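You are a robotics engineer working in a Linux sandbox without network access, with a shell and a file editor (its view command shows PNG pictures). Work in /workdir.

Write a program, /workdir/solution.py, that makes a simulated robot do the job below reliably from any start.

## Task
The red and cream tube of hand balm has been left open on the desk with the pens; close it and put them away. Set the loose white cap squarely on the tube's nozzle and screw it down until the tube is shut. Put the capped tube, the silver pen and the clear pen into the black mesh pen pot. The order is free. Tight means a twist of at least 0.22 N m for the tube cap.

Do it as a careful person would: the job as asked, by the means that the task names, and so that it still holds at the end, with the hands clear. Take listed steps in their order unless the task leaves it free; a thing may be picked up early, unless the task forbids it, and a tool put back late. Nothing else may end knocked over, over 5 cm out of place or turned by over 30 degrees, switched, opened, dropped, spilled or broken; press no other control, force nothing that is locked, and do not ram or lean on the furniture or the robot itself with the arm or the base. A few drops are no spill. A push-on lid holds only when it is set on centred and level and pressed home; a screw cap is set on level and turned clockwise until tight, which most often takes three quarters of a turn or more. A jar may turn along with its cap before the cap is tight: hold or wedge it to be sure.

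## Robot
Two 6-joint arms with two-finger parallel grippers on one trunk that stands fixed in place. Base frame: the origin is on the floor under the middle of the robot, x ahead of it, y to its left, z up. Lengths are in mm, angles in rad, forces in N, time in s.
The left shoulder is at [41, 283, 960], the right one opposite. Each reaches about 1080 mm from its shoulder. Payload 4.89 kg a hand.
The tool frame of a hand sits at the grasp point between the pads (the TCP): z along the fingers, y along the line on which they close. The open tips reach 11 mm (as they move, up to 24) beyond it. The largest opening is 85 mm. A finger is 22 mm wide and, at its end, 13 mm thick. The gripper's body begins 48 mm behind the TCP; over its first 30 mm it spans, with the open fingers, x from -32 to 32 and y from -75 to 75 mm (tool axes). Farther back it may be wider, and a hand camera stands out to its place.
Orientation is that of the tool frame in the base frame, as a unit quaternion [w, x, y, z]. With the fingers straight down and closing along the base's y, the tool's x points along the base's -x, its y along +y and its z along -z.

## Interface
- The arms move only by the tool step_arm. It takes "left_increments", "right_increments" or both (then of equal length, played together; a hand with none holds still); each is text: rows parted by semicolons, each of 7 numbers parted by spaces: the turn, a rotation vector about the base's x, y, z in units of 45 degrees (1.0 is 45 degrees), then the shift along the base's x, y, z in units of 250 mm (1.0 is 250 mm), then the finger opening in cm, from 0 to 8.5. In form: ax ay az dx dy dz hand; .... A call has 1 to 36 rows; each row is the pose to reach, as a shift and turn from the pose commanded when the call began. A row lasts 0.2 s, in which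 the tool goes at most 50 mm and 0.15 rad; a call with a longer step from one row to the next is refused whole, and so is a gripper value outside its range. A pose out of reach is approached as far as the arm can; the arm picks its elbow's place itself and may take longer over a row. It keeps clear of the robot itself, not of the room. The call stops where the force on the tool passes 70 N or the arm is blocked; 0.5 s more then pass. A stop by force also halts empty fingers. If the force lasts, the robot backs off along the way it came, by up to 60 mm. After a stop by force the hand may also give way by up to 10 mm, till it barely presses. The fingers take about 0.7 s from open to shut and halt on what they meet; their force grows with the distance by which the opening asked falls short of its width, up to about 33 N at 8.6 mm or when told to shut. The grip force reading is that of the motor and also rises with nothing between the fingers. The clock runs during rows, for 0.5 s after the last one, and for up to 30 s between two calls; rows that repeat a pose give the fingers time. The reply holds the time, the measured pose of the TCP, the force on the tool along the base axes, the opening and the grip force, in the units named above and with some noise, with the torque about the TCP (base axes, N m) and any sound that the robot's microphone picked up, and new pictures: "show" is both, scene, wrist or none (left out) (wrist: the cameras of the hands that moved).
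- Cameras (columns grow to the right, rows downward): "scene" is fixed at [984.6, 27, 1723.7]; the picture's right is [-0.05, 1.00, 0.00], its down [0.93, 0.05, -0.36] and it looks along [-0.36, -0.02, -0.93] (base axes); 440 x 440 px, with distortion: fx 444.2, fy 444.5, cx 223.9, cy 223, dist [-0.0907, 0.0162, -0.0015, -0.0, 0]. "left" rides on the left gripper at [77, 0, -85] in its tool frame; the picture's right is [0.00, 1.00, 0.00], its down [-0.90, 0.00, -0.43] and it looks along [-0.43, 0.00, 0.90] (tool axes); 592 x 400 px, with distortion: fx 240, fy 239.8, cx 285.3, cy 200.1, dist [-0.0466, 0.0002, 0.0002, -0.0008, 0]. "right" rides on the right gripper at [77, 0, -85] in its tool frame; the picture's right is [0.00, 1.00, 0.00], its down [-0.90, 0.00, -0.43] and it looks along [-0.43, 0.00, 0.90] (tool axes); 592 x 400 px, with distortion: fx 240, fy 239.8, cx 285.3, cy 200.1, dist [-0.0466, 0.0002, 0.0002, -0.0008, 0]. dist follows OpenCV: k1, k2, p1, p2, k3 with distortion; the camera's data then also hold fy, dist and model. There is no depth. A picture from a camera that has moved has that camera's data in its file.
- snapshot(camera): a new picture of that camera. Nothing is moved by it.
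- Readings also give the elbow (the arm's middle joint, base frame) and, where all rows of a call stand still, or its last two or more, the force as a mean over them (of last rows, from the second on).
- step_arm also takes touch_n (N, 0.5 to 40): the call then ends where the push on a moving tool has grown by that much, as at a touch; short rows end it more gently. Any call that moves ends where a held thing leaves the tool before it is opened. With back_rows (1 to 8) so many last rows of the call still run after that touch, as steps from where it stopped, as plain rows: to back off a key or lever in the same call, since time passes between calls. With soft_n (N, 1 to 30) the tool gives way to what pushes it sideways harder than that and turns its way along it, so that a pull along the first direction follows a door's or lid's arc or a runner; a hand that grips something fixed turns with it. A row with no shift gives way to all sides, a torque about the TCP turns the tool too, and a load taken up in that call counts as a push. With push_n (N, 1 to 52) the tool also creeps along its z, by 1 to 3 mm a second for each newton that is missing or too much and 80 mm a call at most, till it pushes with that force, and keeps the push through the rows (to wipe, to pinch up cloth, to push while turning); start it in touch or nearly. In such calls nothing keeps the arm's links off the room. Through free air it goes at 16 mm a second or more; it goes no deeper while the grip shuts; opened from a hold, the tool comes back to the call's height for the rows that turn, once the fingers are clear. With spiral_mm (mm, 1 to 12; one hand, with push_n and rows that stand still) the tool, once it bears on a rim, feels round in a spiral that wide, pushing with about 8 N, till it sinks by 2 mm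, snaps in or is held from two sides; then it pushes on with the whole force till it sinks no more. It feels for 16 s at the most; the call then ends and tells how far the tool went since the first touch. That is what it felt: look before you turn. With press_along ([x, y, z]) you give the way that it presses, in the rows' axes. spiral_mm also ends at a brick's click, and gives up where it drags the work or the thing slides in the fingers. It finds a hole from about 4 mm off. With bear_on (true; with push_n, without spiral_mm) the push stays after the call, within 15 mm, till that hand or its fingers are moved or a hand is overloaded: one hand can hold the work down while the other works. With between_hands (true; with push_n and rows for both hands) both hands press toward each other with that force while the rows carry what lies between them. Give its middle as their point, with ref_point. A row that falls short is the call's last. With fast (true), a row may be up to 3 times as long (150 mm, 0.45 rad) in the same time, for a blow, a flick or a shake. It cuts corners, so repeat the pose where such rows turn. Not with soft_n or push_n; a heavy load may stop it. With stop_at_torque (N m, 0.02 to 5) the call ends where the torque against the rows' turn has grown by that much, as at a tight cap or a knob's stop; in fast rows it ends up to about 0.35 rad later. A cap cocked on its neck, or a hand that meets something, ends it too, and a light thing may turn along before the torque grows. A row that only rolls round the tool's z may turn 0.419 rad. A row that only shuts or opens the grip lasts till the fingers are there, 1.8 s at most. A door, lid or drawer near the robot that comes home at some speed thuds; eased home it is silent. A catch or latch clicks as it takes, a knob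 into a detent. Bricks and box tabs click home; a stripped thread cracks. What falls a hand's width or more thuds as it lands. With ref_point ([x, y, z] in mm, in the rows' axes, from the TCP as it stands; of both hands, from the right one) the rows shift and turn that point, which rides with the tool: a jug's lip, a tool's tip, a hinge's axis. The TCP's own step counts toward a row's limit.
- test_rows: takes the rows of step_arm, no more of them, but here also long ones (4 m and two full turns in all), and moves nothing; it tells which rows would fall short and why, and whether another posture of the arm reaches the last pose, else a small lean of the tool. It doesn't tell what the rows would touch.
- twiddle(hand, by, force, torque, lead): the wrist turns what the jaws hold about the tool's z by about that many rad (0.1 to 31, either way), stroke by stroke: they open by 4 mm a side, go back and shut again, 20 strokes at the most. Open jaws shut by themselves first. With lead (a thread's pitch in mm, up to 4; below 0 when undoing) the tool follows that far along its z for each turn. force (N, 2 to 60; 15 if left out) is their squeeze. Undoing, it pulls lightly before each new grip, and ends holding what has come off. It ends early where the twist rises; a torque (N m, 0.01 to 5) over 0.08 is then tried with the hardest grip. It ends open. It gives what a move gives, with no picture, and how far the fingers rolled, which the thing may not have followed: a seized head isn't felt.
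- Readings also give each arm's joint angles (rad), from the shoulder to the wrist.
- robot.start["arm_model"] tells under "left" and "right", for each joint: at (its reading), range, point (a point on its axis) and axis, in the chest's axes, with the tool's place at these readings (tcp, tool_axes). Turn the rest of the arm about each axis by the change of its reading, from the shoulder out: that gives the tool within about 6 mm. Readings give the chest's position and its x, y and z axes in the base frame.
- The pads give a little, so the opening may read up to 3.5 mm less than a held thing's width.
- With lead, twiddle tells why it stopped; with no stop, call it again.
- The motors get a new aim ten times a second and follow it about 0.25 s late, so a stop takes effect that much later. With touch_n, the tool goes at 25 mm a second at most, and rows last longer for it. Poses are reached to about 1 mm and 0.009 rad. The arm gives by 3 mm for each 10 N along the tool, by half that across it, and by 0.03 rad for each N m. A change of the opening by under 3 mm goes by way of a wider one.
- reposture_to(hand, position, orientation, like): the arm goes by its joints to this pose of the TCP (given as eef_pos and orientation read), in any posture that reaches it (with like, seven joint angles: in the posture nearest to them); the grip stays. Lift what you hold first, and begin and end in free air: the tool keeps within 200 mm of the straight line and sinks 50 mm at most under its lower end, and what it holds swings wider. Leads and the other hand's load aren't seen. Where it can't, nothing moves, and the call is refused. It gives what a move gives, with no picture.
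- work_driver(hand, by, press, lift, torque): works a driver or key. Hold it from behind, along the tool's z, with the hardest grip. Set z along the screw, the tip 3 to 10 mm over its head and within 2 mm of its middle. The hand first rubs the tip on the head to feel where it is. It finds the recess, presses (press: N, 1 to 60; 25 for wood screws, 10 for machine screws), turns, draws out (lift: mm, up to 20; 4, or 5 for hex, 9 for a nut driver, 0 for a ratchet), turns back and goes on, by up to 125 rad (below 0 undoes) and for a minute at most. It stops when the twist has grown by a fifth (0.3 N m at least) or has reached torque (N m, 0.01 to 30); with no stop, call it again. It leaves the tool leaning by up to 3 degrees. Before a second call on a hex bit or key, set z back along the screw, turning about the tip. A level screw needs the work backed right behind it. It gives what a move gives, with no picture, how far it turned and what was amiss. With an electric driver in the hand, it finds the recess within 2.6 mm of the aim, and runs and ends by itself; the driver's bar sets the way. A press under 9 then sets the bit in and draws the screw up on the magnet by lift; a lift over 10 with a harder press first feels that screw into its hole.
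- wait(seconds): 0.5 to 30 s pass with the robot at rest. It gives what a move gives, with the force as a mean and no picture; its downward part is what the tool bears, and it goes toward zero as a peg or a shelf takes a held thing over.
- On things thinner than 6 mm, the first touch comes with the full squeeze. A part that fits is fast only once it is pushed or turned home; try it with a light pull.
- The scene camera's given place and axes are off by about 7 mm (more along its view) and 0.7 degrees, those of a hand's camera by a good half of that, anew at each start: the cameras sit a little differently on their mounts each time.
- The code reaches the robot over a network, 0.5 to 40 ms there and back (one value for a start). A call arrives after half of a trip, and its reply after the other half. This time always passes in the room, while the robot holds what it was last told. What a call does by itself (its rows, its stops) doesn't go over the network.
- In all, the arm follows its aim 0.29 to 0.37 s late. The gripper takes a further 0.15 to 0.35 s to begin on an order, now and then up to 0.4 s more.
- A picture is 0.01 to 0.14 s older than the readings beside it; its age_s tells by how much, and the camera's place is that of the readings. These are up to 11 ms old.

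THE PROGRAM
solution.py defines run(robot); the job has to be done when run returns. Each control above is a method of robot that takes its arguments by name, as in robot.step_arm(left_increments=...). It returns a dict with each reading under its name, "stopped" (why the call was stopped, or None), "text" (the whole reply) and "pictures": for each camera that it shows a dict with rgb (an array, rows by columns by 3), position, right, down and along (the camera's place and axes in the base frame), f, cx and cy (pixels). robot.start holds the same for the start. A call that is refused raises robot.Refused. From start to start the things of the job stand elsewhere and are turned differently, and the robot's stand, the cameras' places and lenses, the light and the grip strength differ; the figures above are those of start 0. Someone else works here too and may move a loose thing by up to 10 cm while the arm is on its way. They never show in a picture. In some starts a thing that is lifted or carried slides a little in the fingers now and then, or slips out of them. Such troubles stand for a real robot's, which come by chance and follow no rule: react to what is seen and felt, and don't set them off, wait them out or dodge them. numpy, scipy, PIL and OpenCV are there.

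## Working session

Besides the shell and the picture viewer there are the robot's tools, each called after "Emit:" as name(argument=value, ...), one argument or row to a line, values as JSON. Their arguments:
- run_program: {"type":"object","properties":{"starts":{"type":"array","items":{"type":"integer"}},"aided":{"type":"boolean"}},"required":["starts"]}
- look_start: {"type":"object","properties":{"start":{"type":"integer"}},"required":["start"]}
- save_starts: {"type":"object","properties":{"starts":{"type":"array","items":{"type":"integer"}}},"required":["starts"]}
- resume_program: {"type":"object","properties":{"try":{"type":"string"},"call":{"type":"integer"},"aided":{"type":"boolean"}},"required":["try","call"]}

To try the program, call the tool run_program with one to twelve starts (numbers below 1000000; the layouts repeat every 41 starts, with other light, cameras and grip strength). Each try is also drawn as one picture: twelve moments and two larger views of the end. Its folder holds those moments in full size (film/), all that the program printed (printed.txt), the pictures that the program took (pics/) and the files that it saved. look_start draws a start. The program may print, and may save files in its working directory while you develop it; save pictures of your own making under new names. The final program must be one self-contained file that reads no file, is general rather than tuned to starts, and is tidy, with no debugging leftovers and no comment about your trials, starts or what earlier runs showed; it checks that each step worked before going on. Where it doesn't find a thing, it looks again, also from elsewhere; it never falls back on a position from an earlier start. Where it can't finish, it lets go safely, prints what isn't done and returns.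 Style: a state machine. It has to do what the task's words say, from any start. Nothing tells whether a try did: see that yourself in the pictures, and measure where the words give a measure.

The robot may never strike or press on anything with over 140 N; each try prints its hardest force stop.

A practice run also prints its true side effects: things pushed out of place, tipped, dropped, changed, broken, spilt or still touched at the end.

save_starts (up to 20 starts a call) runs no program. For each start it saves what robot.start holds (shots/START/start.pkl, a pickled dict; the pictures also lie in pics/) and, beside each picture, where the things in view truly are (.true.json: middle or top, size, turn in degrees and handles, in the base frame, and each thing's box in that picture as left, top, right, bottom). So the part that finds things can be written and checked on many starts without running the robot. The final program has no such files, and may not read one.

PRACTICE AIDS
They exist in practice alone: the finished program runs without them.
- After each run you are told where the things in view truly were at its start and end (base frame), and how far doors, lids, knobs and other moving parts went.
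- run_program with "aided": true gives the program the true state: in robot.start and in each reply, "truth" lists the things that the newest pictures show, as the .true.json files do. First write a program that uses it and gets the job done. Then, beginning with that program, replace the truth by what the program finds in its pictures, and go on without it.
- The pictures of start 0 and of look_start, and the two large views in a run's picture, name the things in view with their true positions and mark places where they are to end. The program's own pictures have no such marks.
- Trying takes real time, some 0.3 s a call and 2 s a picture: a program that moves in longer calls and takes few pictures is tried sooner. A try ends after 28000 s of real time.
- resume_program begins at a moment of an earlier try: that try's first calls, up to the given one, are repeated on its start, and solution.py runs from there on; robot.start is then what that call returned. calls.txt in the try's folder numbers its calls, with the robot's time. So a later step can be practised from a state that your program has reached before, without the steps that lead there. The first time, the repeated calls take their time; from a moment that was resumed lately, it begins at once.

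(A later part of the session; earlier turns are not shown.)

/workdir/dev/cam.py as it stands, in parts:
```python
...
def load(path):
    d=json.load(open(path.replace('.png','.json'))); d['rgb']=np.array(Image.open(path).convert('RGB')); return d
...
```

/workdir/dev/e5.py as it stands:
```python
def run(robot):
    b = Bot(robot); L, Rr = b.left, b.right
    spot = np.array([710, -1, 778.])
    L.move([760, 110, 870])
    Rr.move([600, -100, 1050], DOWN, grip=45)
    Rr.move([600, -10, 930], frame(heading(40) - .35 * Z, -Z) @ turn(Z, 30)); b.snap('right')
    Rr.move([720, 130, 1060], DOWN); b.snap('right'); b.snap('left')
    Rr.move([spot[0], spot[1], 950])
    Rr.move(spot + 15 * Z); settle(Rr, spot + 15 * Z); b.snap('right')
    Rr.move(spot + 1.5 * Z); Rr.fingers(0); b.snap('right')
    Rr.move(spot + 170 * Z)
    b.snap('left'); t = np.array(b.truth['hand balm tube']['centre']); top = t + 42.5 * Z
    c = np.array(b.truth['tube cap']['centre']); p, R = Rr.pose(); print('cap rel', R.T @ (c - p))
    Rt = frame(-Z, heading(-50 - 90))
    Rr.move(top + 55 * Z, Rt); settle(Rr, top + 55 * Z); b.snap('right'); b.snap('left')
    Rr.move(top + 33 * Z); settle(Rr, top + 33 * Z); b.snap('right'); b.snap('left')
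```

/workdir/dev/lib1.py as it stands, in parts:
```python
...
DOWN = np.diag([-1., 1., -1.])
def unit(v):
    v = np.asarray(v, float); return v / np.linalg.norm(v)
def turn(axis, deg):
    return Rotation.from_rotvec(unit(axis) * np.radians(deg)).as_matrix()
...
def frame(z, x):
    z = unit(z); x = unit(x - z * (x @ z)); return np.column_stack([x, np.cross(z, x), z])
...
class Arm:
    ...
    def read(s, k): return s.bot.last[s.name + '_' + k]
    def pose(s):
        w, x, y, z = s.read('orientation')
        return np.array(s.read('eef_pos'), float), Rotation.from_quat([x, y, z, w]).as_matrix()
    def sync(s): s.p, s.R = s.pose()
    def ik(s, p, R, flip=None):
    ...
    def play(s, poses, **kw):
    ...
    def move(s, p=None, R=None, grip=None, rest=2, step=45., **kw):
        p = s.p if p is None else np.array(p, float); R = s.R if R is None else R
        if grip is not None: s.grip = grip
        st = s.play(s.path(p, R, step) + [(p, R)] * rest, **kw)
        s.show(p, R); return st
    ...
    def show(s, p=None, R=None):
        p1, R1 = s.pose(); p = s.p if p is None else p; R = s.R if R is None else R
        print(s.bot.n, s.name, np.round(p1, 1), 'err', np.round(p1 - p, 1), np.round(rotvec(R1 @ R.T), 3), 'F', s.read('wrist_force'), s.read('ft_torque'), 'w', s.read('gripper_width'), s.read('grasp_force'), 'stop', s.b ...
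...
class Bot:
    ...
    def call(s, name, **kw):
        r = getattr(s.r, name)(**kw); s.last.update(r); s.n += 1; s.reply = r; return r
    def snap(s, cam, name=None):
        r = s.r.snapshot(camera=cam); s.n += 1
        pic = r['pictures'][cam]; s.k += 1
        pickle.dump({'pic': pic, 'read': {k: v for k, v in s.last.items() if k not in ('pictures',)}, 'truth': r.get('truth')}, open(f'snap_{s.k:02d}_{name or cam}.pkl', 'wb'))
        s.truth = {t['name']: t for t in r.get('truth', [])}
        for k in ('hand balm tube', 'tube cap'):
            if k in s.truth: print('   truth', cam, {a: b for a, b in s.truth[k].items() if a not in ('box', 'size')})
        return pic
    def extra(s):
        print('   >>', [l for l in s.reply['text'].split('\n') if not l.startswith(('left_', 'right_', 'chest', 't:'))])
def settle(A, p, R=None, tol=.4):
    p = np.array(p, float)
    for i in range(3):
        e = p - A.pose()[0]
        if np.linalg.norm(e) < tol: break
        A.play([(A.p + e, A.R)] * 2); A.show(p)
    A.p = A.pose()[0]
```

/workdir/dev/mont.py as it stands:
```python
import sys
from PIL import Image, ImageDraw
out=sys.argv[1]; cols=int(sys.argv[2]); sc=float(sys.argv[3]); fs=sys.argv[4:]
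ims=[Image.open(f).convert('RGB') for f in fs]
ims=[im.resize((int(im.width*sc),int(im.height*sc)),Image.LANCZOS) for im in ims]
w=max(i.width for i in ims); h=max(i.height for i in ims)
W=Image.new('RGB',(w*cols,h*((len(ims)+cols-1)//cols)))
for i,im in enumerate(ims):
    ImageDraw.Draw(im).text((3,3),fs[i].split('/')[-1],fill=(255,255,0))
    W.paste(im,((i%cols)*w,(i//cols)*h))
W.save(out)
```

Emit:
resume_program(
  try="runs/007_start0",
  call=28,
  aided=true,
)

```text
start 0: the program crashed; ended at 50 s after 4 calls; force stops 0; side effects: balm is still touched; picture: runs/008_start0/film.png
truly, at the start (base frame, mm): hand balm tube middle [799.0, 143.0, 759.0], turned -1.0 degrees; pen pot middle [724.0, -132.0, 802.0], turned 34.0 degrees; silver pen middle [827.0, 35.0, 758.0], turned -35.0 degrees; clear pen middle [932.0, 59.0, 758.0], turned 109.0 degrees
truly, at the end (base frame, mm): hand balm tube middle [772.0, 95.0, 867.0], turned 41.0 degrees; pen pot middle [724.0, -132.0, 802.0], turned 34.0 degrees; silver pen middle [827.0, 35.0, 758.0], turned -35.0 degrees; clear pen middle [932.0, 59.0, 758.0], turned 109.0 degrees; tube cap middle [710.0, -1.0, 760.0], turned -90.0 degrees; clear pen button middle [907.0, 133.0, 758.0], slid to -0.0 (shut 0.0, open 4.0); silver pen button middle [887.0, -6.0, 758.0], slid to -0.0 (shut 0.0, open 4.0); sticky note pad middle [996.0, 218.0, 757.0], turned -87.0 degrees; volume knob middle [1046.0, 77.0, 778.0], turned to 0.0 degrees (shut 0.0, open 270.0); mic gain knob middle [1045.0, 7.0, 780.0], turned to 0.0 degrees (shut 0.0, open 270.0); usb adapter middle [1087.0, 104.0, 918.0], turned -98.0 degrees; line gain knob middle [1044.0, -38.0, 780.0], turned to 0.0 degrees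 (shut 0.0, open 270.0); jack adapter middle [1089.0, 177.0, 919.0], turned -40.0 degrees; audio interface middle [1102.0, 10.0, 777.0], turned -92.0 degrees; red video plug middle [946.0, 421.0, 760.0], turned 42.0 degrees; mouse click button middle [1048.0, -130.0, 780.0], slid to -0.0 (shut 0.0, open 1.0)
truly, parts that move: clear pen button slides from 0 (shut) to 4 (open) mm: -0 at the start, -0 to -0 on the way, -0 at the end; silver pen button slides from 0 (shut) to 4 (open) mm: -0 at the start, -0 to -0 on the way, -0 at the end; volume knob turns from 0 (shut) to 270 (open) degrees: 0 at the start, 0 to 0 on the way, 0 at the end; mic gain knob turns from 0 (shut) to 270 (open) degrees: 0 at the start, 0 to 0 on the way, 0 at the end; line gain knob turns from 0 (shut) to 270 (open) degrees: 0 at the start, 0 to 0 on the way, 0 at the end; laptop second ctrl key slides from 0 (shut) to 1 (open) mm: -0 at the start, -0 to -0 on the way, -0 at the end; mouse click button slides from 0 (shut) to 1 (open) mm: -0 at the start, -0 to -0 on the way, -0 at the end; bench side speaker power button slides from 0 (shut) to 2 (open) mm: -0 at the start, -0 to -0 on the way, -0 at the end
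1 left [759.5 109.4 871.4] err [-0.5 -0.6  1.4] [ 0.001  0.002 -0.003] F [0.0, 0.3, -0.8] [0.03, -0.02, 0.02] w 28.8 32.9 stop None
2 right [ 599.6  -99.9 1050.6] err [-0.4  0.1  0.6] [0. 0. 0.] F [-0.4, 0.3, -0.4] [-0.03, 0.01, 0.01] w 45.3 0.1 stop None
3 right [600.2  -9.7 930.2] err [0.2 0.3 0.2] [-0.004 -0.002 -0.001] F [-0.7, 0.2, 0.1] [-0.01, 0.0, 0.0] w 45.3 0.1 stop None
   truth right {'name': 'hand balm tube', 'centre': [772.0, 95.0, 867.0], 'yaw': 41.0, 'tilt': 0, 'foot_top_z': [824.0, 909.0]}
   truth right {'name': 'tube cap', 'centre': [710.0, -1.0, 760.0], 'yaw': -90.0, 'tilt': 0, 'foot_top_z': [753.0, 768.0]}
Traceback (most recent call last):
  File "solution.py", line 114, in run
    Rr.move([720, 130, 1060], DOWN); b.snap('right'); b.snap('left')
    ~~~~~~~^^^^^^^^^^^^^^^^^^^^^^^^
  File "solution.py", line 74, in move
    st = s.play(s.path(p, R, step) + [(p, R)] * rest, **kw)
                ~~~~~~^^^^^^^^^^^^
  File "solution.py", line 55, in path
    if q1 is None: raise RuntimeError('out of reach')
                   ^^^^^^^^^^^^^^^^^^^^^^^^^^^^^^^^^^
RuntimeError: out of reach
```

```bash
cd /workdir; sed -i 's/Rr.move(\[720, 130, 1060\], DOWN)/Rr.move([690, 110, 1040], DOWN)/' dev/e5.py; cat dev/lib1.py dev/e5.py > solution.py
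```

```text
(no output)
```

Emit:
resume_program(
  try="runs/007_start0",
  call=28,
  aided=true,
)

```text
start 0: the program ran to its end; ended at 75 s after 30 calls; force stops 0; side effects: balm is still touched; balm/cap is still touched; picture: runs/009_start0/film.png
truly, at the start (base frame, mm): hand balm tube middle [799.0, 143.0, 759.0], turned -1.0 degrees; pen pot middle [724.0, -132.0, 802.0], turned 34.0 degrees; silver pen middle [827.0, 35.0, 758.0], turned -35.0 degrees; clear pen middle [932.0, 59.0, 758.0], turned 109.0 degrees
truly, at the end (base frame, mm): hand balm tube middle [771.0, 95.0, 865.0], turned 41.0 degrees; pen pot middle [724.0, -132.0, 802.0], turned 34.0 degrees; silver pen middle [827.0, 35.0, 758.0], turned -35.0 degrees; clear pen middle [932.0, 59.0, 758.0], turned 109.0 degrees; tube cap middle [771.0, 96.0, 923.0], turned -50.0 degrees; clear pen button middle [907.0, 133.0, 758.0], slid to -0.0 (shut 0.0, open 4.0); sticky note pad middle [996.0, 218.0, 757.0], turned -87.0 degrees; volume knob middle [1046.0, 77.0, 778.0], turned to 0.0 degrees (shut 0.0, open 270.0); mic gain knob middle [1045.0, 7.0, 780.0], turned to 0.0 degrees (shut 0.0, open 270.0); phantom power button middle [1050.0, 27.0, 776.0], slid to -0.0 (shut 0.0, open 2.0); usb adapter middle [1087.0, 104.0, 918.0], turned -98.0 degrees; jack adapter middle [1089.0, 177.0, 919.0], turned -40.0 degrees; line gain knob middle [1044.0, -38.0, 780.0], turned to 0.0 degrees (shut 0.0, open 270.0); audio interface middle [1102.0, 10.0, 777.0], turned -92.0 degrees; red video plug middle [946.0, 421.0, 760.0], turned 42.0 degrees; monitor screen middle [1128.0, 136.0, 1082.0], turned to -0.0 degrees (shut 0.0, open 16.0)
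truly, parts that move: clear pen button slides from 0 (shut) to 4 (open) mm: -0 at the start, -0 to -0 on the way, -0 at the end; silver pen button slides from 0 (shut) to 4 (open) mm: -0 at the start, -0 to -0 on the way, -0 at the end; volume knob turns from 0 (shut) to 270 (open) degrees: 0 at the start, 0 to 0 on the way, 0 at the end; mic gain knob turns from 0 (shut) to 270 (open) degrees: 0 at the start, 0 to 0 on the way, 0 at the end; line gain knob turns from 0 (shut) to 270 (open) degrees: 0 at the start, 0 to 0 on the way, 0 at the end; laptop second ctrl key slides from 0 (shut) to 1 (open) mm: -0 at the start, -0 to -0 on the way, -0 at the end; mouse click button slides from 0 (shut) to 1 (open) mm: -0 at the start, -0 to -0 on the way, -0 at the end; bench side speaker power button slides from 0 (shut) to 2 (open) mm: -0 at the start, -0 to -0 on the way, -0 at the end
17 right [708.6  -1.3 948.9] err [-1.4 -0.3  0.9] [ 0.    -0.002  0.   ] F [1.2, 0.6, 0.1] [-0.02, 0.0, 0.02] w 24.1 32.9 stop None
   truth left {'name': 'hand balm tube', 'centre': [771.0, 95.0, 866.0], 'yaw': 41.0, 'tilt': 0, 'foot_top_z': [824.0, 909.0]}
   truth left {'name': 'tube cap', 'centre': [709.0, -1.0, 930.0], 'yaw': -90.0, 'tilt': 0, 'foot_top_z': [922.0, 937.0]}
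cap rel [-0.36219924  0.3        18.9007622 ]
19 right [770.2  94.4 963.7] err [-0.8 -0.6  0.2] [-0.003 -0.003 -0.002] F [0.0, 0.2, -0.1] [0.01, 0.02, 0.0] w 24.1 32.9 stop None
20 right [771.2  94.  963.8] err [ 0.2 -1.   0.3] [-0.003 -0.003 -0.004] F [0.2, -0.7, -0.3] [0.01, -0.03, -0.03] w 24.1 33.0 stop None
21 right [771.3  96.2 963.3] err [ 0.3  1.2 -0.2] [-0.003 -0.003 -0.004] F [0.0, 0.0, 0.4] [0.01, 0.0, 0.01] w 24.1 32.6 stop None
22 right [770.5  95.1 963. ] err [-0.5  0.1 -0.5] [-0.003 -0.003 -0.004] F [0.1, 0.3, -0.1] [-0.01, 0.02, -0.01] w 24.1 32.6 stop None
   truth right {'name': 'hand balm tube', 'centre': [772.0, 95.0, 866.0], 'yaw': 41.0, 'tilt': 0, 'foot_top_z': [824.0, 909.0]}
   truth right {'name': 'tube cap', 'centre': [771.0, 95.0, 944.0], 'yaw': -50.0, 'tilt': 0, 'foot_top_z': [936.0, 952.0]}
   truth left {'name': 'hand balm tube', 'centre': [772.0, 95.0, 866.0], 'yaw': 41.0, 'tilt': 0, 'foot_top_z': [824.0, 909.0]}
   truth left {'name': 'tube cap', 'centre': [771.0, 95.0, 944.0], 'yaw': -50.0, 'tilt': 0, 'foot_top_z': [936.0, 952.0]}
25 right [771.1  94.9 942.8] err [ 0.1 -0.1  1.3] [-0.003 -0.003 -0.004] F [-0.3, -0.8, 0.1] [-0.04, 0.01, -0.01] w 24.1 33.1 stop None
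26 right [771.4  94.9 941.9] err [ 0.4 -0.1  0.4] [-0.004 -0.001 -0.002] F [-1.7, -2.0, 3.6] [-0.04, 0.06, 0.02] w 24.1 32.3 stop None
27 right [771.1  94.9 941.9] err [ 0.1 -0.1  0.4] [-0.003 -0.003 -0.004] F [-1.2, -0.5, 4.0] [0.02, 0.07, 0.0] w 24.1 32.5 stop None
28 right [770.9  95.3 941.7] err [-0.1  0.3  0.2] [-0.003 -0.003 -0.004] F [-0.9, -1.4, 4.1] [-0.02, 0.04, 0.01] w 24.1 32.9 stop None
   truth right {'name': 'hand balm tube', 'centre': [771.0, 95.0, 865.0], 'yaw': 41.0, 'tilt': 0, 'foot_top_z': [823.0, 908.0]}
   truth right {'name': 'tube cap', 'centre': [771.0, 96.0, 923.0], 'yaw': -50.0, 'tilt': 0, 'foot_top_z': [915.0, 930.0]}
   truth left {'name': 'hand balm tube', 'centre': [771.0, 95.0, 865.0], 'yaw': 41.0, 'tilt': 0, 'foot_top_z': [823.0, 908.0]}
   truth left {'name': 'tube cap', 'centre': [771.0, 96.0, 923.0], 'yaw': -50.0, 'tilt': 0, 'foot_top_z': [915.0, 930.0]}
```

```bash
cd /workdir/runs/009_start0/pics; ls *.png | tr '\n' ' '; python3 ../../../dev/mont.py /workdir/pics/a.png 3 1 $(ls *.png | grep -v '^000' | tail -10 | sed 6d)
```

```text
041_right.png 044_right.png 045_left.png 052_right.png 055_right.png 058_left.png 064_right.png 065_left.png 070_right.png 071_left.png 
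```

View /workdir/pics/a.png

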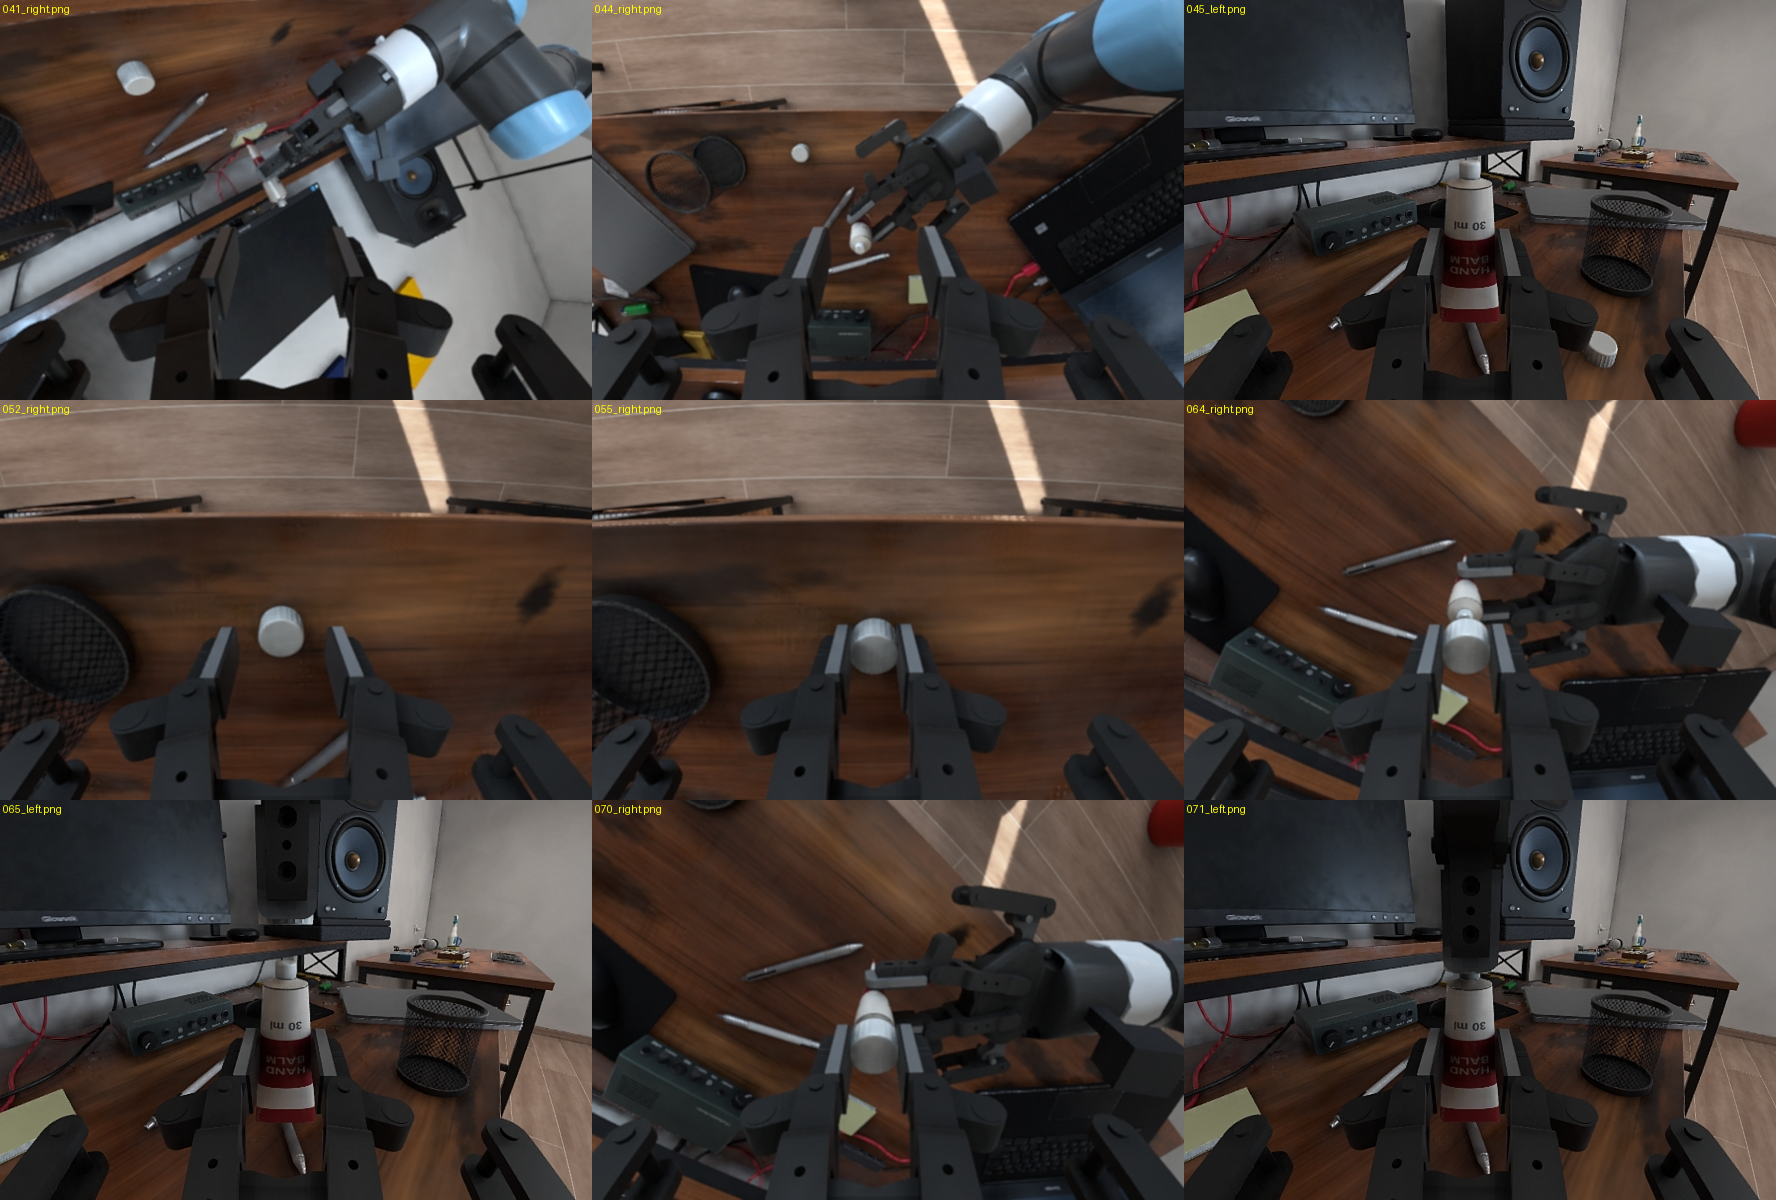

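```bash
cd /workdir; tail -3 runs/009_start0/calls.txt; cat > dev/e6.py <<'E'
def run(robot):
    b = Bot(robot); L, Rr = b.left, b.right
    Rr.move(rest=4, push_n=6); b.extra(); b.snap('left')
    for i in range(4):
        b.call('twiddle', hand='right', by=1.5 if i == 0 else 6.3, force=15, torque=0.3, lead=2); Rr.sync(); Rr.show(); print(Rr.read('joint angles'), b.last['t']); b.extra(); b.snap('left')
E
cat dev/lib1.py dev/e6.py > solution.py
```

```text
56 75.2 s step_arm
57 75.2 s snapshot
58 75.2 s snapshot
```

Emit:
resume_program(
  try="runs/009_start0",
  call=56,
  aided=true,
)

```text
start 0: the program ran to its end; ended at 145 s after 10 calls; force stops 0; side effects: balm is still touched; picture: runs/010_start0/film.png
truly, at the start (base frame, mm): hand balm tube middle [799.0, 143.0, 759.0], turned -1.0 degrees; pen pot middle [724.0, -132.0, 802.0], turned 34.0 degrees; silver pen middle [827.0, 35.0, 758.0], turned -35.0 degrees; clear pen middle [932.0, 59.0, 758.0], turned 109.0 degrees
truly, at the end (base frame, mm): hand balm tube middle [772.0, 95.0, 866.0], turned 40.0 degrees; pen pot middle [724.0, -132.0, 802.0], turned 34.0 degrees; silver pen middle [827.0, 35.0, 758.0], turned -35.0 degrees; clear pen middle [932.0, 59.0, 758.0], turned 109.0 degrees; tube cap middle [771.0, 95.0, 919.0], turned -50.0 degrees; clear pen button middle [907.0, 133.0, 758.0], slid to -0.0 (shut 0.0, open 4.0); sticky note pad middle [996.0, 218.0, 757.0], turned -87.0 degrees; volume knob middle [1046.0, 77.0, 778.0], turned to 0.0 degrees (shut 0.0, open 270.0); usb adapter middle [1087.0, 104.0, 918.0], turned -98.0 degrees; mic gain knob middle [1045.0, 7.0, 780.0], turned to 0.0 degrees (shut 0.0, open 270.0); jack adapter middle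 [1089.0, 177.0, 919.0], turned -40.0 degrees; line gain knob middle [1044.0, -38.0, 780.0], turned to 0.0 degrees (shut 0.0, open 270.0); audio interface middle [1102.0, 10.0, 777.0], turned -92.0 degrees; red video plug middle [946.0, 421.0, 760.0], turned 42.0 degrees; mouse click button middle [1048.0, -130.0, 780.0], slid to -0.0 (shut 0.0, open 1.0); usb hub middle [1070.0, 311.0, 759.0], turned -93.0 degrees
truly, parts that move: clear pen button slides from 0 (shut) to 4 (open) mm: -0 at the start, -0 to -0 on the way, -0 at the end; silver pen button slides from 0 (shut) to 4 (open) mm: -0 at the start, -0 to -0 on the way, -0 at the end; volume knob turns from 0 (shut) to 270 (open) degrees: 0 at the start, 0 to 0 on the way, 0 at the end; mic gain knob turns from 0 (shut) to 270 (open) degrees: 0 at the start, 0 to 0 on the way, 0 at the end; line gain knob turns from 0 (shut) to 270 (open) degrees: 0 at the start, 0 to 0 on the way, 0 at the end; laptop second ctrl key slides from 0 (shut) to 1 (open) mm: -0 at the start, -0 to -0 on the way, -0 at the end; mouse click button slides from 0 (shut) to 1 (open) mm: -0 at the start, -0 to -0 on the way, -0 at the end; bench side speaker power button slides from 0 (shut) to 2 (open) mm: -0 at the start, -0 to -0 on the way, -0 at the end
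ight joints allow a turn about the tool's z of: [3.142, -2.793]"]
   truth left {'name': 'hand balm tube', 'centre': [771.0, 95.0, 865.0], 'yaw': 41.0, 'tilt': 0, 'foot_top_z': [823.0, 908.0]}
   truth left {'name': 'tube cap', 'centre': [771.0, 96.0, 923.0], 'yaw': -50.0, 'tilt': 0, 'foot_top_z': [915.0, 930.0]}
3 right [771.1  95.5 938.1] err [0. 0. 0.] [0. 0. 0.] F [-0.6, 0.5, -0.9] [0.01, 0.01, -0.01] w 35.8 0.0 stop None
[0.475, 1.089, 0.0, 0.424, 1.513, 1.573, 1.272] 84.6
   >> ['fingers rolled: 1.501', 'strokes: 2']
   truth left {'name': 'hand balm tube', 'centre': [772.0, 95.0, 866.0], 'yaw': 41.0, 'tilt': 0, 'foot_top_z': [824.0, 909.0]}
   truth left {'name': 'tube cap', 'centre': [771.0, 95.0, 923.0], 'yaw': -136.0, 'tilt': 0, 'foot_top_z': [915.0, 930.0]}
5 right [771.2  95.  936. ] err [0. 0. 0.] [0. 0. 0.] F [0.5, 0.0, 0.2] [0.02, 0.0, -0.03] w 35.8 0.0 stop the twist at the wrist rose to the torque asked for
[0.473, 1.084, 0.0, 0.44, 1.527, 1.567, -0.129] 119.6
   >> ['fingers rolled: 4.555', 'strokes: 4', 'stopped: the twist at the wrist rose to the torque asked for']
   truth left {'name': 'hand balm tube', 'centre': [772.0, 95.0, 866.0], 'yaw': 41.0, 'tilt': 0, 'foot_top_z': [823.0, 909.0]}
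   truth left {'name': 'tube cap', 'centre': [771.0, 95.0, 920.0], 'yaw': -47.0, 'tilt': 0, 'foot_top_z': [912.0, 927.0]}
7 right [771.7  95.4 935.9] err [0. 0. 0.] [0. 0. 0.] F [-0.3, 0.6, 0.3] [-0.02, 0.01, -0.01] w 35.8 0.0 stop the twist at the wrist rose to the torque asked for
[0.475, 1.084, 0.0, 0.438, 1.529, 1.573, -0.021] 132.5
   >> ['fingers rolled: 0.017', 'strokes: 2', 'stopped: the twist at the wrist rose to the torque asked for']
   truth left {'name': 'hand balm tube', 'centre': [772.0, 95.0, 866.0], 'yaw': 40.0, 'tilt': 0, 'foot_top_z': [823.0, 908.0]}
   truth left {'name': 'tube cap', 'centre': [771.0, 95.0, 919.0], 'yaw': -50.0, 'tilt': 0, 'foot_top_z': [912.0, 927.0]}
9 right [772.1  96.  936. ] err [0. 0. 0.] [0. 0. 0.] F [0.1, 0.3, 0.0] [0.02, -0.01, 0.01] w 35.8 0.1 stop the twist at the wrist rose to the torque asked for
[0.475, 1.087, 0.0, 0.435, 1.527, 1.576, 0.065] 144.8
   >> ['fingers rolled: 0.017', 'strokes: 2', 'stopped: the twist at the wrist rose to the torque asked for']
   truth left {'name': 'hand balm tube', 'centre': [772.0, 95.0, 866.0], 'yaw': 40.0, 'tilt': 1, 'foot_top_z': [823.0, 908.0]}
   truth left {'name': 'tube cap', 'centre': [771.0, 95.0, 919.0], 'yaw': -50.0, 'tilt': 1, 'foot_top_z': [912.0, 927.0]}
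```

```bash
cd /workdir; ls runs/010_start0/pics/*.png | tr '\n' ' '; sed -n 45,56p runs/009_start0/calls.txt | tr '\n' ';'; python3 -c "
from PIL import Image
import glob
fs=['runs/009_start0/pics/045_left.png']+sorted(glob.glob('runs/010_start0/pics/*left.png'))[-4:-1]
W=Image.new('RGB',(400*4,800))
for i,f in enumerate(fs): W.paste(Image.open(f).crop((235,130,335,330)).resize((400,800),Image.BICUBIC),(400*i,0))
W.save('pics/a.png')"
```

```text
runs/010_start0/pics/073_left.png runs/010_start0/pics/076_left.png runs/010_start0/pics/079_left.png runs/010_start0/pics/082_left.png runs/010_start0/pics/085_left.png 45 65.2 s step_arm;46 65.3 s snapshot;47 67.5 s step_arm;48 68.6 s step_arm;49 69.6 s step_arm;50 70.7 s step_arm;51 70.7 s snapshot;52 70.8 s snapshot;53 72.0 s step_arm;54 73.1 s step_arm;55 74.1 s step_arm;56 75.2 s step_arm;
```

View /workdir/pics/a.png

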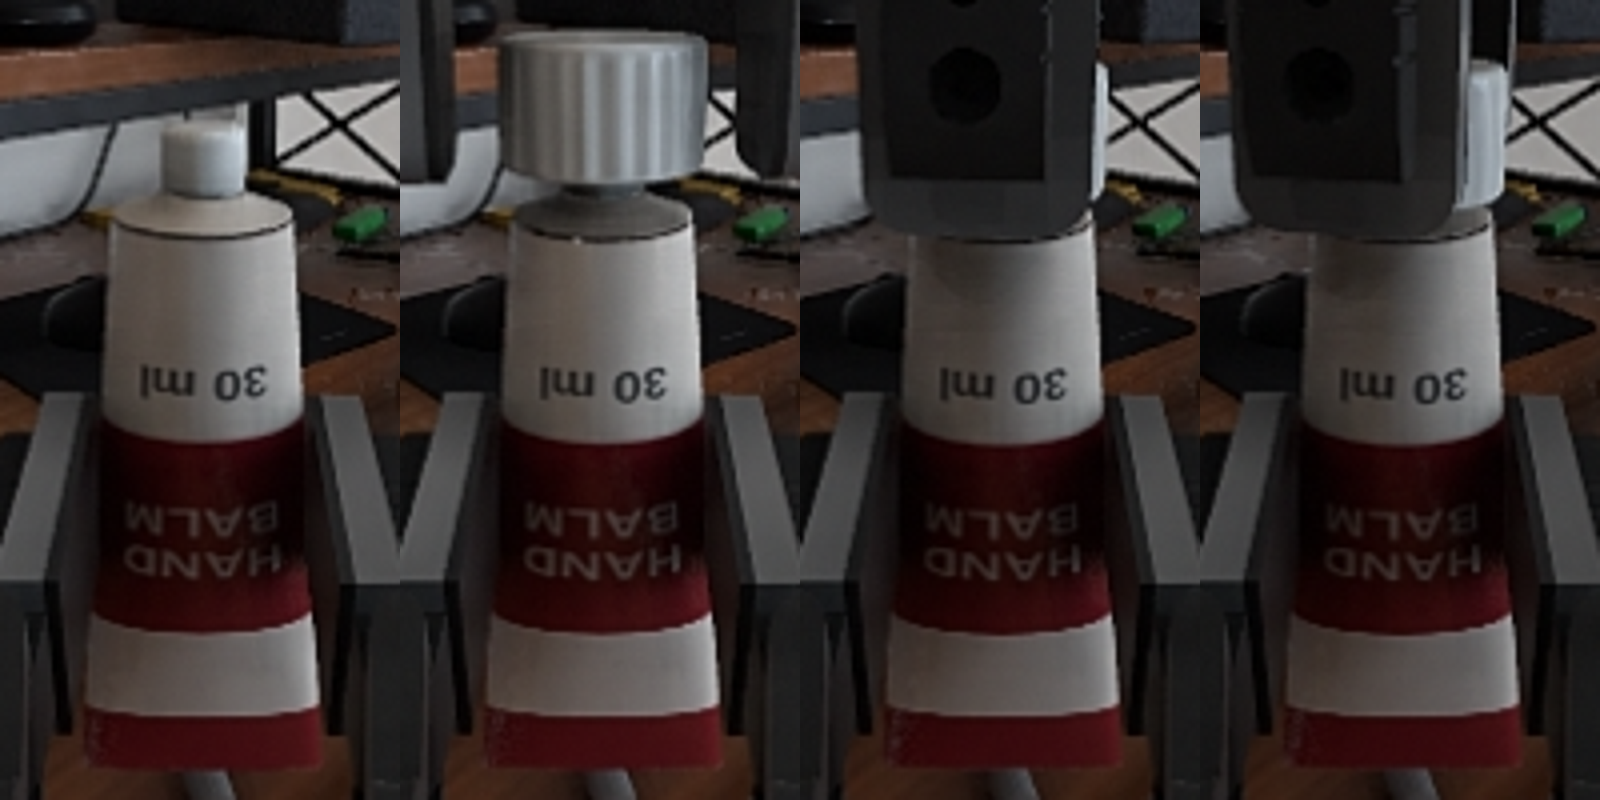

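```bash
cd /workdir; cat > dev/e7.py <<'E'
def run(robot):
    b = Bot(robot); L, Rr = b.left, b.right
    c = np.array([771.3, 95.3, 950.]); Rr.move(c)
    import sys, io, contextlib
    out = []
    for d, sp in [((0, 0), 0), ((1, 0), 0), ((2, 0), 0), ((3, 0), 0), ((-1, 0), 0), ((-2, 0), 0), ((0, 1), 0), ((0, 2), 0), ((0, -1), 0), ((0, -2), 0), ((0, 3), 4), ((-3, 0), 4)]:
        with contextlib.redirect_stdout(io.StringIO()):
            p = c + [*d, 0]; Rr.move(p); settle(Rr, p); p0 = Rr.pose()[0]
            Rr.move(p0 - 14 * Z, step=1.5, touch_n=4, rest=0)
        print(d, (p0 - c).round(1), Rr.pose()[0].round(1), Rr.read('wrist_force'), L.read('wrist_force'), L.pose()[0])
        if sp:
            t = b.last['t']; Rr.play([(Rr.p, Rr.R)] * 3, push_n=8, spiral_mm=sp); Rr.show(); b.extra(); print(b.last['t'] - t)
            b.snap('left')
        with contextlib.redirect_stdout(io.StringIO()):
            Rr.move([*Rr.p[:2], 951])
    b.snap('left')
E
cat dev/lib1.py dev/e7.py > solution.py
```

```text
(no output)
```

Emit:
resume_program(
  try="runs/009_start0",
  call=50,
  aided=true,
)

```text
start 0: the program ran to its end; ended at 204 s after 75 calls; force stops 0; side effects: balm is still touched; balm/cap is still touched; picture: runs/011_start0/film.png
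truly, at the start (base frame, mm): hand balm tube middle [799.0, 143.0, 759.0], turned -1.0 degrees; pen pot middle [724.0, -132.0, 802.0], turned 34.0 degrees; silver pen middle [827.0, 35.0, 758.0], turned -35.0 degrees; clear pen middle [932.0, 59.0, 758.0], turned 109.0 degrees
truly, at the end (base frame, mm): hand balm tube middle [771.0, 96.0, 859.0], turned 43.0 degrees; pen pot middle [724.0, -132.0, 802.0], turned 34.0 degrees; silver pen middle [827.0, 35.0, 758.0], turned -35.0 degrees; clear pen middle [932.0, 59.0, 758.0], turned 109.0 degrees; tube cap middle [764.0, 98.0, 926.0], turned -51.0 degrees; clear pen button middle [907.0, 133.0, 758.0], slid to -0.0 (shut 0.0, open 4.0); sticky note pad middle [996.0, 218.0, 757.0], turned -87.0 degrees; volume knob middle [1046.0, 77.0, 778.0], turned to 0.0 degrees (shut 0.0, open 270.0); mic gain knob middle [1045.0, 7.0, 780.0], turned to 0.0 degrees (shut 0.0, open 270.0); phantom power button middle [1050.0, 27.0, 776.0], slid to -0.0 (shut 0.0, open 2.0); usb adapter middle [1087.0, 104.0, 918.0], turned -98.0 degrees; line gain knob middle [1044.0, -38.0, 780.0], turned to 0.0 degrees (shut 0.0, open 270.0); jack adapter middle [1089.0, 177.0, 919.0], turned -40.0 degrees; audio interface middle [1102.0, 10.0, 777.0], turned -92.0 degrees; red video plug middle [946.0, 421.0, 760.0], turned 42.0 degrees; usb hub middle [1070.0, 311.0, 759.0], turned -93.0 degrees
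truly, parts that move: clear pen button slides from 0 (shut) to 4 (open) mm: -0 at the start, -0 to -0 on the way, -0 at the end; silver pen button slides from 0 (shut) to 4 (open) mm: -0 at the start, -0 to -0 on the way, -0 at the end; volume knob turns from 0 (shut) to 270 (open) degrees: 0 at the start, 0 to 0 on the way, 0 at the end; mic gain knob turns from 0 (shut) to 270 (open) degrees: 0 at the start, 0 to 0 on the way, 0 at the end; line gain knob turns from 0 (shut) to 270 (open) degrees: 0 at the start, 0 to 0 on the way, 0 at the end; laptop second ctrl key slides from 0 (shut) to 1 (open) mm: -0 at the start, -0 to -0 on the way, -0 at the end; mouse click button slides from 0 (shut) to 1 (open) mm: -0 at the start, -0 to -0 on the way, -0 at the end; bench side speaker power button slides from 0 (shut) to 2 (open) mm: -0 at the start, -0 to -0 on the way, -0 at the end
3.8 32.6 stop None
(0, 0) [-0.1 -0.5 -0.5] [770.8  94.9 941.6] [1.4, -0.6, 0.5] [-0.2, 0.6, -1.0] [758.9 109.5 870.5]
(1, 0) [ 0.2 -0.2  0.8] [771.5  95.2 940.2] [0.2, -0.3, 0.2] [0.5, -0.3, -1.7] [759.2 109.2 869.2]
(2, 0) [2.2 0.2 0.2] [772.7  95.2 939.4] [1.5, 0.5, 0.6] [-0.2, -0.1, -1.1] [759.3 109.3 868. ]
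(3, 0) [ 2.4 -0.9 -0.2] [772.9  95.  938. ] [-0.4, -0.3, 1.0] [1.0, -0.8, -0.8] [759.5 109.4 867. ]
(-1, 0) [-0.6 -0.1  0.1] [770.6  95.1 937.4] [2.5, 0.6, 3.3] [-2.1, -0.1, -2.4] [758.7 109.6 865.9]
(-2, 0) [-1.9 -0.1 -0.2] [769.5  95.2 937.2] [2.4, 1.2, 3.7] [-1.8, 0.0, -3.1] [758.4 109.5 865.7]
(0, 1) [ 0.3  1.3 -0.7] [771.2  96.  937.3] [0.4, -0.5, 0.5] [-0.6, 0.5, -0.9] [759.2 109.9 865.9]
(0, 2) [-0.6  2.  -0.2] [771.   97.4 936.5] [-0.8, -1.3, 1.4] [0.8, 1.9, -2.6] [759.5 110.5 865.2]
(0, -1) [ 0.  -0.9  0.3] [770.6  94.  936.4] [0.6, 0.6, 2.1] [1.1, 0.0, -2.8] [759.1 110.1 865.2]
(0, -2) [-0.5 -1.2  0.3] [771.1  93.9 936.7] [-0.1, 0.5, 1.3] [-1.6, 0.4, -2.3] [759.1 110.1 865.3]
(0, 3) [ 0.4  2.9 -0.4] [771.2  97.1 936.5] [-1.3, -1.1, 2.3] [1.4, 1.6, -2.7] [759.3 110.4 865.3]
64 right [771.6  93.3 935.5] err [0. 0. 0.] [0. 0. 0.] F [2.8, 4.5, 6.3] [0.29, 0.07, -0.07] w 23.8 33.2 stop None
   >> ["right joints allow a turn about the tool's z of: [3.142, -2.793]", 'the right tool went since the first touch: [0.5, -3.7, -0.5]']
17.299999999999983
   truth left {'name': 'hand balm tube', 'centre': [771.0, 94.0, 859.0], 'yaw': 42.0, 'tilt': 2, 'foot_top_z': [816.0, 902.0]}
   truth left {'name': 'tube cap', 'centre': [772.0, 94.0, 916.0], 'yaw': -50.0, 'tilt': 1, 'foot_top_z': [908.0, 924.0]}
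(-3, 0) [-3.4 -0.1 -0.6] [768.   95.6 935.1] [-0.3, 0.0, -1.3] [0.2, 0.1, -1.4] [759.4 109.9 865.7]
72 right [764.   98.  926.5] err [0. 0. 0.] [0. 0. 0.] F [0.5, -2.7, 8.7] [-0.11, -0.07, 0.0] w 23.8 33.0 stop None
   >> ["right joints allow a turn about the tool's z of: [3.142, -2.793]", 'the right tool went since the first touch: [-4.1, 2.2, 0.1]']
17.599999999999994
   truth left {'name': 'hand balm tube', 'centre': [771.0, 97.0, 858.0], 'yaw': 43.0, 'tilt': 3, 'foot_top_z': [815.0, 901.0]}
   truth left {'name': 'tube cap', 'centre': [765.0, 98.0, 907.0], 'yaw': -51.0, 'tilt': 1, 'foot_top_z': [900.0, 915.0]}
   truth left {'name': 'hand balm tube', 'centre': [771.0, 96.0, 860.0], 'yaw': 43.0, 'tilt': 3, 'foot_top_z': [816.0, 903.0]}
   truth left {'name': 'tube cap', 'centre': [764.0, 98.0, 926.0], 'yaw': -51.0, 'tilt': 1, 'foot_top_z': [919.0, 934.0]}
```

```bash
cd /workdir; cat runs/011_start0/printed.txt | cut -c1-420
```

```text
1 right [771.4  95.7 949.9] err [ 0.1  0.4 -0.1] [0. 0. 0.] F [-0.1, 0.4, 0.7] [-0.01, 0.01, 0.02] w 23.8 32.6 stop None
(0, 0) [-0.1 -0.5 -0.5] [770.8  94.9 941.6] [1.4, -0.6, 0.5] [-0.2, 0.6, -1.0] [758.9 109.5 870.5]
(1, 0) [ 0.2 -0.2  0.8] [771.5  95.2 940.2] [0.2, -0.3, 0.2] [0.5, -0.3, -1.7] [759.2 109.2 869.2]
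(2, 0) [2.2 0.2 0.2] [772.7  95.2 939.4] [1.5, 0.5, 0.6] [-0.2, -0.1, -1.1] [759.3 109.3 868. ]
(3, 0) [ 2.4 -0.9 -0.2] [772.9  95.  938. ] [-0.4, -0.3, 1.0] [1.0, -0.8, -0.8] [759.5 109.4 867. ]
(-1, 0) [-0.6 -0.1  0.1] [770.6  95.1 937.4] [2.5, 0.6, 3.3] [-2.1, -0.1, -2.4] [758.7 109.6 865.9]
(-2, 0) [-1.9 -0.1 -0.2] [769.5  95.2 937.2] [2.4, 1.2, 3.7] [-1.8, 0.0, -3.1] [758.4 109.5 865.7]
(0, 1) [ 0.3  1.3 -0.7] [771.2  96.  937.3] [0.4, -0.5, 0.5] [-0.6, 0.5, -0.9] [759.2 109.9 865.9]
(0, 2) [-0.6  2.  -0.2] [771.   97.4 936.5] [-0.8, -1.3, 1.4] [0.8, 1.9, -2.6] [759.5 110.5 865.2]
(0, -1) [ 0.  -0.9  0.3] [770.6  94.  936.4] [0.6, 0.6, 2.1] [1.1, 0.0, -2.8] [759.1 110.1 865.2]
(0, -2) [-0.5 -1.2  0.3] [771.1  93.9 936.7] [-0.1, 0.5, 1.3] [-1.6, 0.4, -2.3] [759.1 110.1 865.3]
(0, 3) [ 0.4  2.9 -0.4] [771.2  97.1 936.5] [-1.3, -1.1, 2.3] [1.4, 1.6, -2.7] [759.3 110.4 865.3]
64 right [771.6  93.3 935.5] err [0. 0. 0.] [0. 0. 0.] F [2.8, 4.5, 6.3] [0.29, 0.07, -0.07] w 23.8 33.2 stop None
   >> ["right joints allow a turn about the tool's z of: [3.142, -2.793]", 'the right tool went since the first touch: [0.5, -3.7, -0.5]']
17.299999999999983
   truth left {'name': 'hand balm tube', 'centre': [771.0, 94.0, 859.0], 'yaw': 42.0, 'tilt': 2, 'foot_top_z': [816.0, 902.0]}
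   truth left {'name': 'tube cap', 'centre': [772.0, 94.0, 916.0], 'yaw': -50.0, 'tilt': 1, 'foot_top_z': [908.0, 924.0]}
(-3, 0) [-3.4 -0.1 -0.6] [768.   95.6 935.1] [-0.3, 0.0, -1.3] [0.2, 0.1, -1.4] [759.4 109.9 865.7]
72 right [764.   98.  926.5] err [0. 0. 0.] [0. 0. 0.] F [0.5, -2.7, 8.7] [-0.11, -0.07, 0.0] w 23.8 33.0 stop None
   >> ["right joints allow a turn about the tool's z of: [3.142, -2.793]", 'the right tool went since the first touch: [-4.1, 2.2, 0.1]']
17.599999999999994
   truth left {'name': 'hand balm tube', 'centre': [771.0, 97.0, 858.0], 'yaw': 43.0, 'tilt': 3, 'foot_top_z': [815.0, 901.0]}
   truth left {'name': 'tube cap', 'centre': [765.0, 98.0, 907.0], 'yaw': -51.0, 'tilt': 1, 'foot_top_z': [900.0, 915.0]}
   truth left {'name': 'hand balm tube', 'centre': [771.0, 96.0, 860.0], 'yaw': 43.0, 'tilt': 3, 'foot_top_z': [816.0, 903.0]}
   truth left {'name': 'tube cap', 'centre': [764.0, 98.0, 926.0], 'yaw': -51.0, 'tilt': 1, 'foot_top_z': [919.0, 934.0]}
```

```bash
cd /workdir; cat > dev/e8.py <<'E'
import io, contextlib
def run(robot):
  with contextlib.redirect_stdout(io.StringIO()):
    b = Bot(robot); L, Rr = b.left, b.right
    T = {t['name']: t for t in robot.start['truth']}
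    tube = np.array(T['hand balm tube']['centre']); cap = tube + [-29, 87, 1]; edge = tube[0] - 149
    def aim(A, target, R, dist):
        ray = R @ unit([-.16, 0, 1]); return np.array(target) - ray * dist - R @ [77, 0, -85]
    park = {'left': [480, 330, 1080], 'right': [480, -330, 1080]}
    for A in (L, Rr): A.move(park[A.name], DOWN)
    for A, sg in ((L, 1), (Rr, -1)):
        for tilt, side, roll in [(15, 0, 0), (25, 0, 70), (25, 0, -70), (35, 20, 0), (5, -10, 20)]:
            R = turn(X, -side * sg) @ turn(Y, -tilt) @ DOWN @ turn(Z, roll * sg)
            A.move(aim(A, [edge + (150 if tilt > 10 else 100), 60 * sg, 753], R, 320), R, rest=3); b.snap(A.name, A.name + '_survey')
        if A is L:
            L.move([cap[0], cap[1], 900], DOWN, grip=45); L.move([cap[0], cap[1], 820], DOWN, rest=3); b.snap('left', 'cap')
            a = np.array([-0.017, -np.cos(np.radians(8)), np.sin(np.radians(8))])
            Rg = frame(-np.cross(a, np.cross(Z, a)), a) @ turn(Y, 8)
            L.move(tube - Rg[:, 2] * 120, Rg); L.move(tube - Rg[:, 2] * 65, Rg, rest=3); b.snap('left', 'tube'); L.move(L.p + 100 * Z)
        else:
            c = np.array(T['pen pot']['centre']); R = turn(Y, -20) @ DOWN
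            A.move([c[0] - 30, c[1], 1000], R); A.move([c[0] - 30, c[1], 940], R, rest=3); b.snap('right', 'pot')
        for n in ('silver pen', 'clear pen'):
            c = np.array(T[n]['centre'])
            if (c[1] > -20) != (A is L): continue
            R = turn(Z, -20 * sg) @ turn(Y, -25) @ DOWN
            p = aim(A, c, R, 230)
            if A.ik(p, R) is None: continue
            A.move(p + 40 * Z - 30 * X, R); A.move(p, R, rest=3); b.snap(A.name, n.split()[0]); A.move(p + 40 * Z - 30 * X, R)
        A.move(park[A.name], DOWN, grip=85)
    b.snap('scene')
E
cat dev/lib1.py dev/e8.py > solution.py; cat > dev/t3.py <<'E'
exec(open('lib1.py').read())
import pickle
class R: start=pickle.load(open('../shots/0/start.pkl','rb'))
b=Bot(R); L=b.left
def aim(A, target, R, dist):
    ray = R @ unit([-.16, 0, 1]); return np.array(target) - ray * dist - R @ [77, 0, -85]
for edge in (650,750):
  for tilt, side, roll in [(15, 0, 0), (25, 0, 70), (25, 0, -70), (35, 20, 0), (5, -10, 20)]:
    Rr = turn(X, -side) @ turn(Y, -tilt) @ DOWN @ turn(Z, roll); p=aim(L,[edge+(150 if tilt>10 else 100),60,753],Rr,320); print(p.round(),L.ik(p,Rr))
E
cd dev; python3 t3.py
```

```text
[766.  60. 983.] [0.32749381 0.63361804 1.22238135 2.10446497 1.6541474  0.31707933]
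[711.  35. 966.] [ 0.41062362  0.53314488  1.51400532  2.45117406  1.74030822 -0.84590368]
[711.  85. 966.] [0.33861082 0.47736055 1.60579224 2.49751666 1.71164569 1.53068816]
[689. 130. 945.] [0.17405804 0.41026423 1.95849621 3.04161976 1.39326427 0.34736593]
[755.  11. 980.] [0.42410005 0.81420156 0.84573974 1.6683505  1.76555216 0.06657309]
[866.  60. 983.] [0.28813079 0.88091393 0.78842698 1.9208063  1.64440896 0.27882205]
[811.  35. 966.] [ 0.35705103  0.72384841  1.19281529  2.32856907  1.71904929 -0.89570606]
[811.  85. 966.] [0.29248814 0.66836626 1.29163771 2.37994624 1.69295581 1.48815398]
[789. 130. 945.] [0.14604305 0.57976538 1.6699025  2.91839199 1.37584923 0.32503506]
[855.  11. 980.] None
```

```bash
cd /workdir; sed -i 's/edge + (150 if tilt > 10 else 100)/edge + (150 if tilt > 10 else 40)/' dev/e8.py; cat dev/lib1.py dev/e8.py > solution.py
```

```text
(no output)
```

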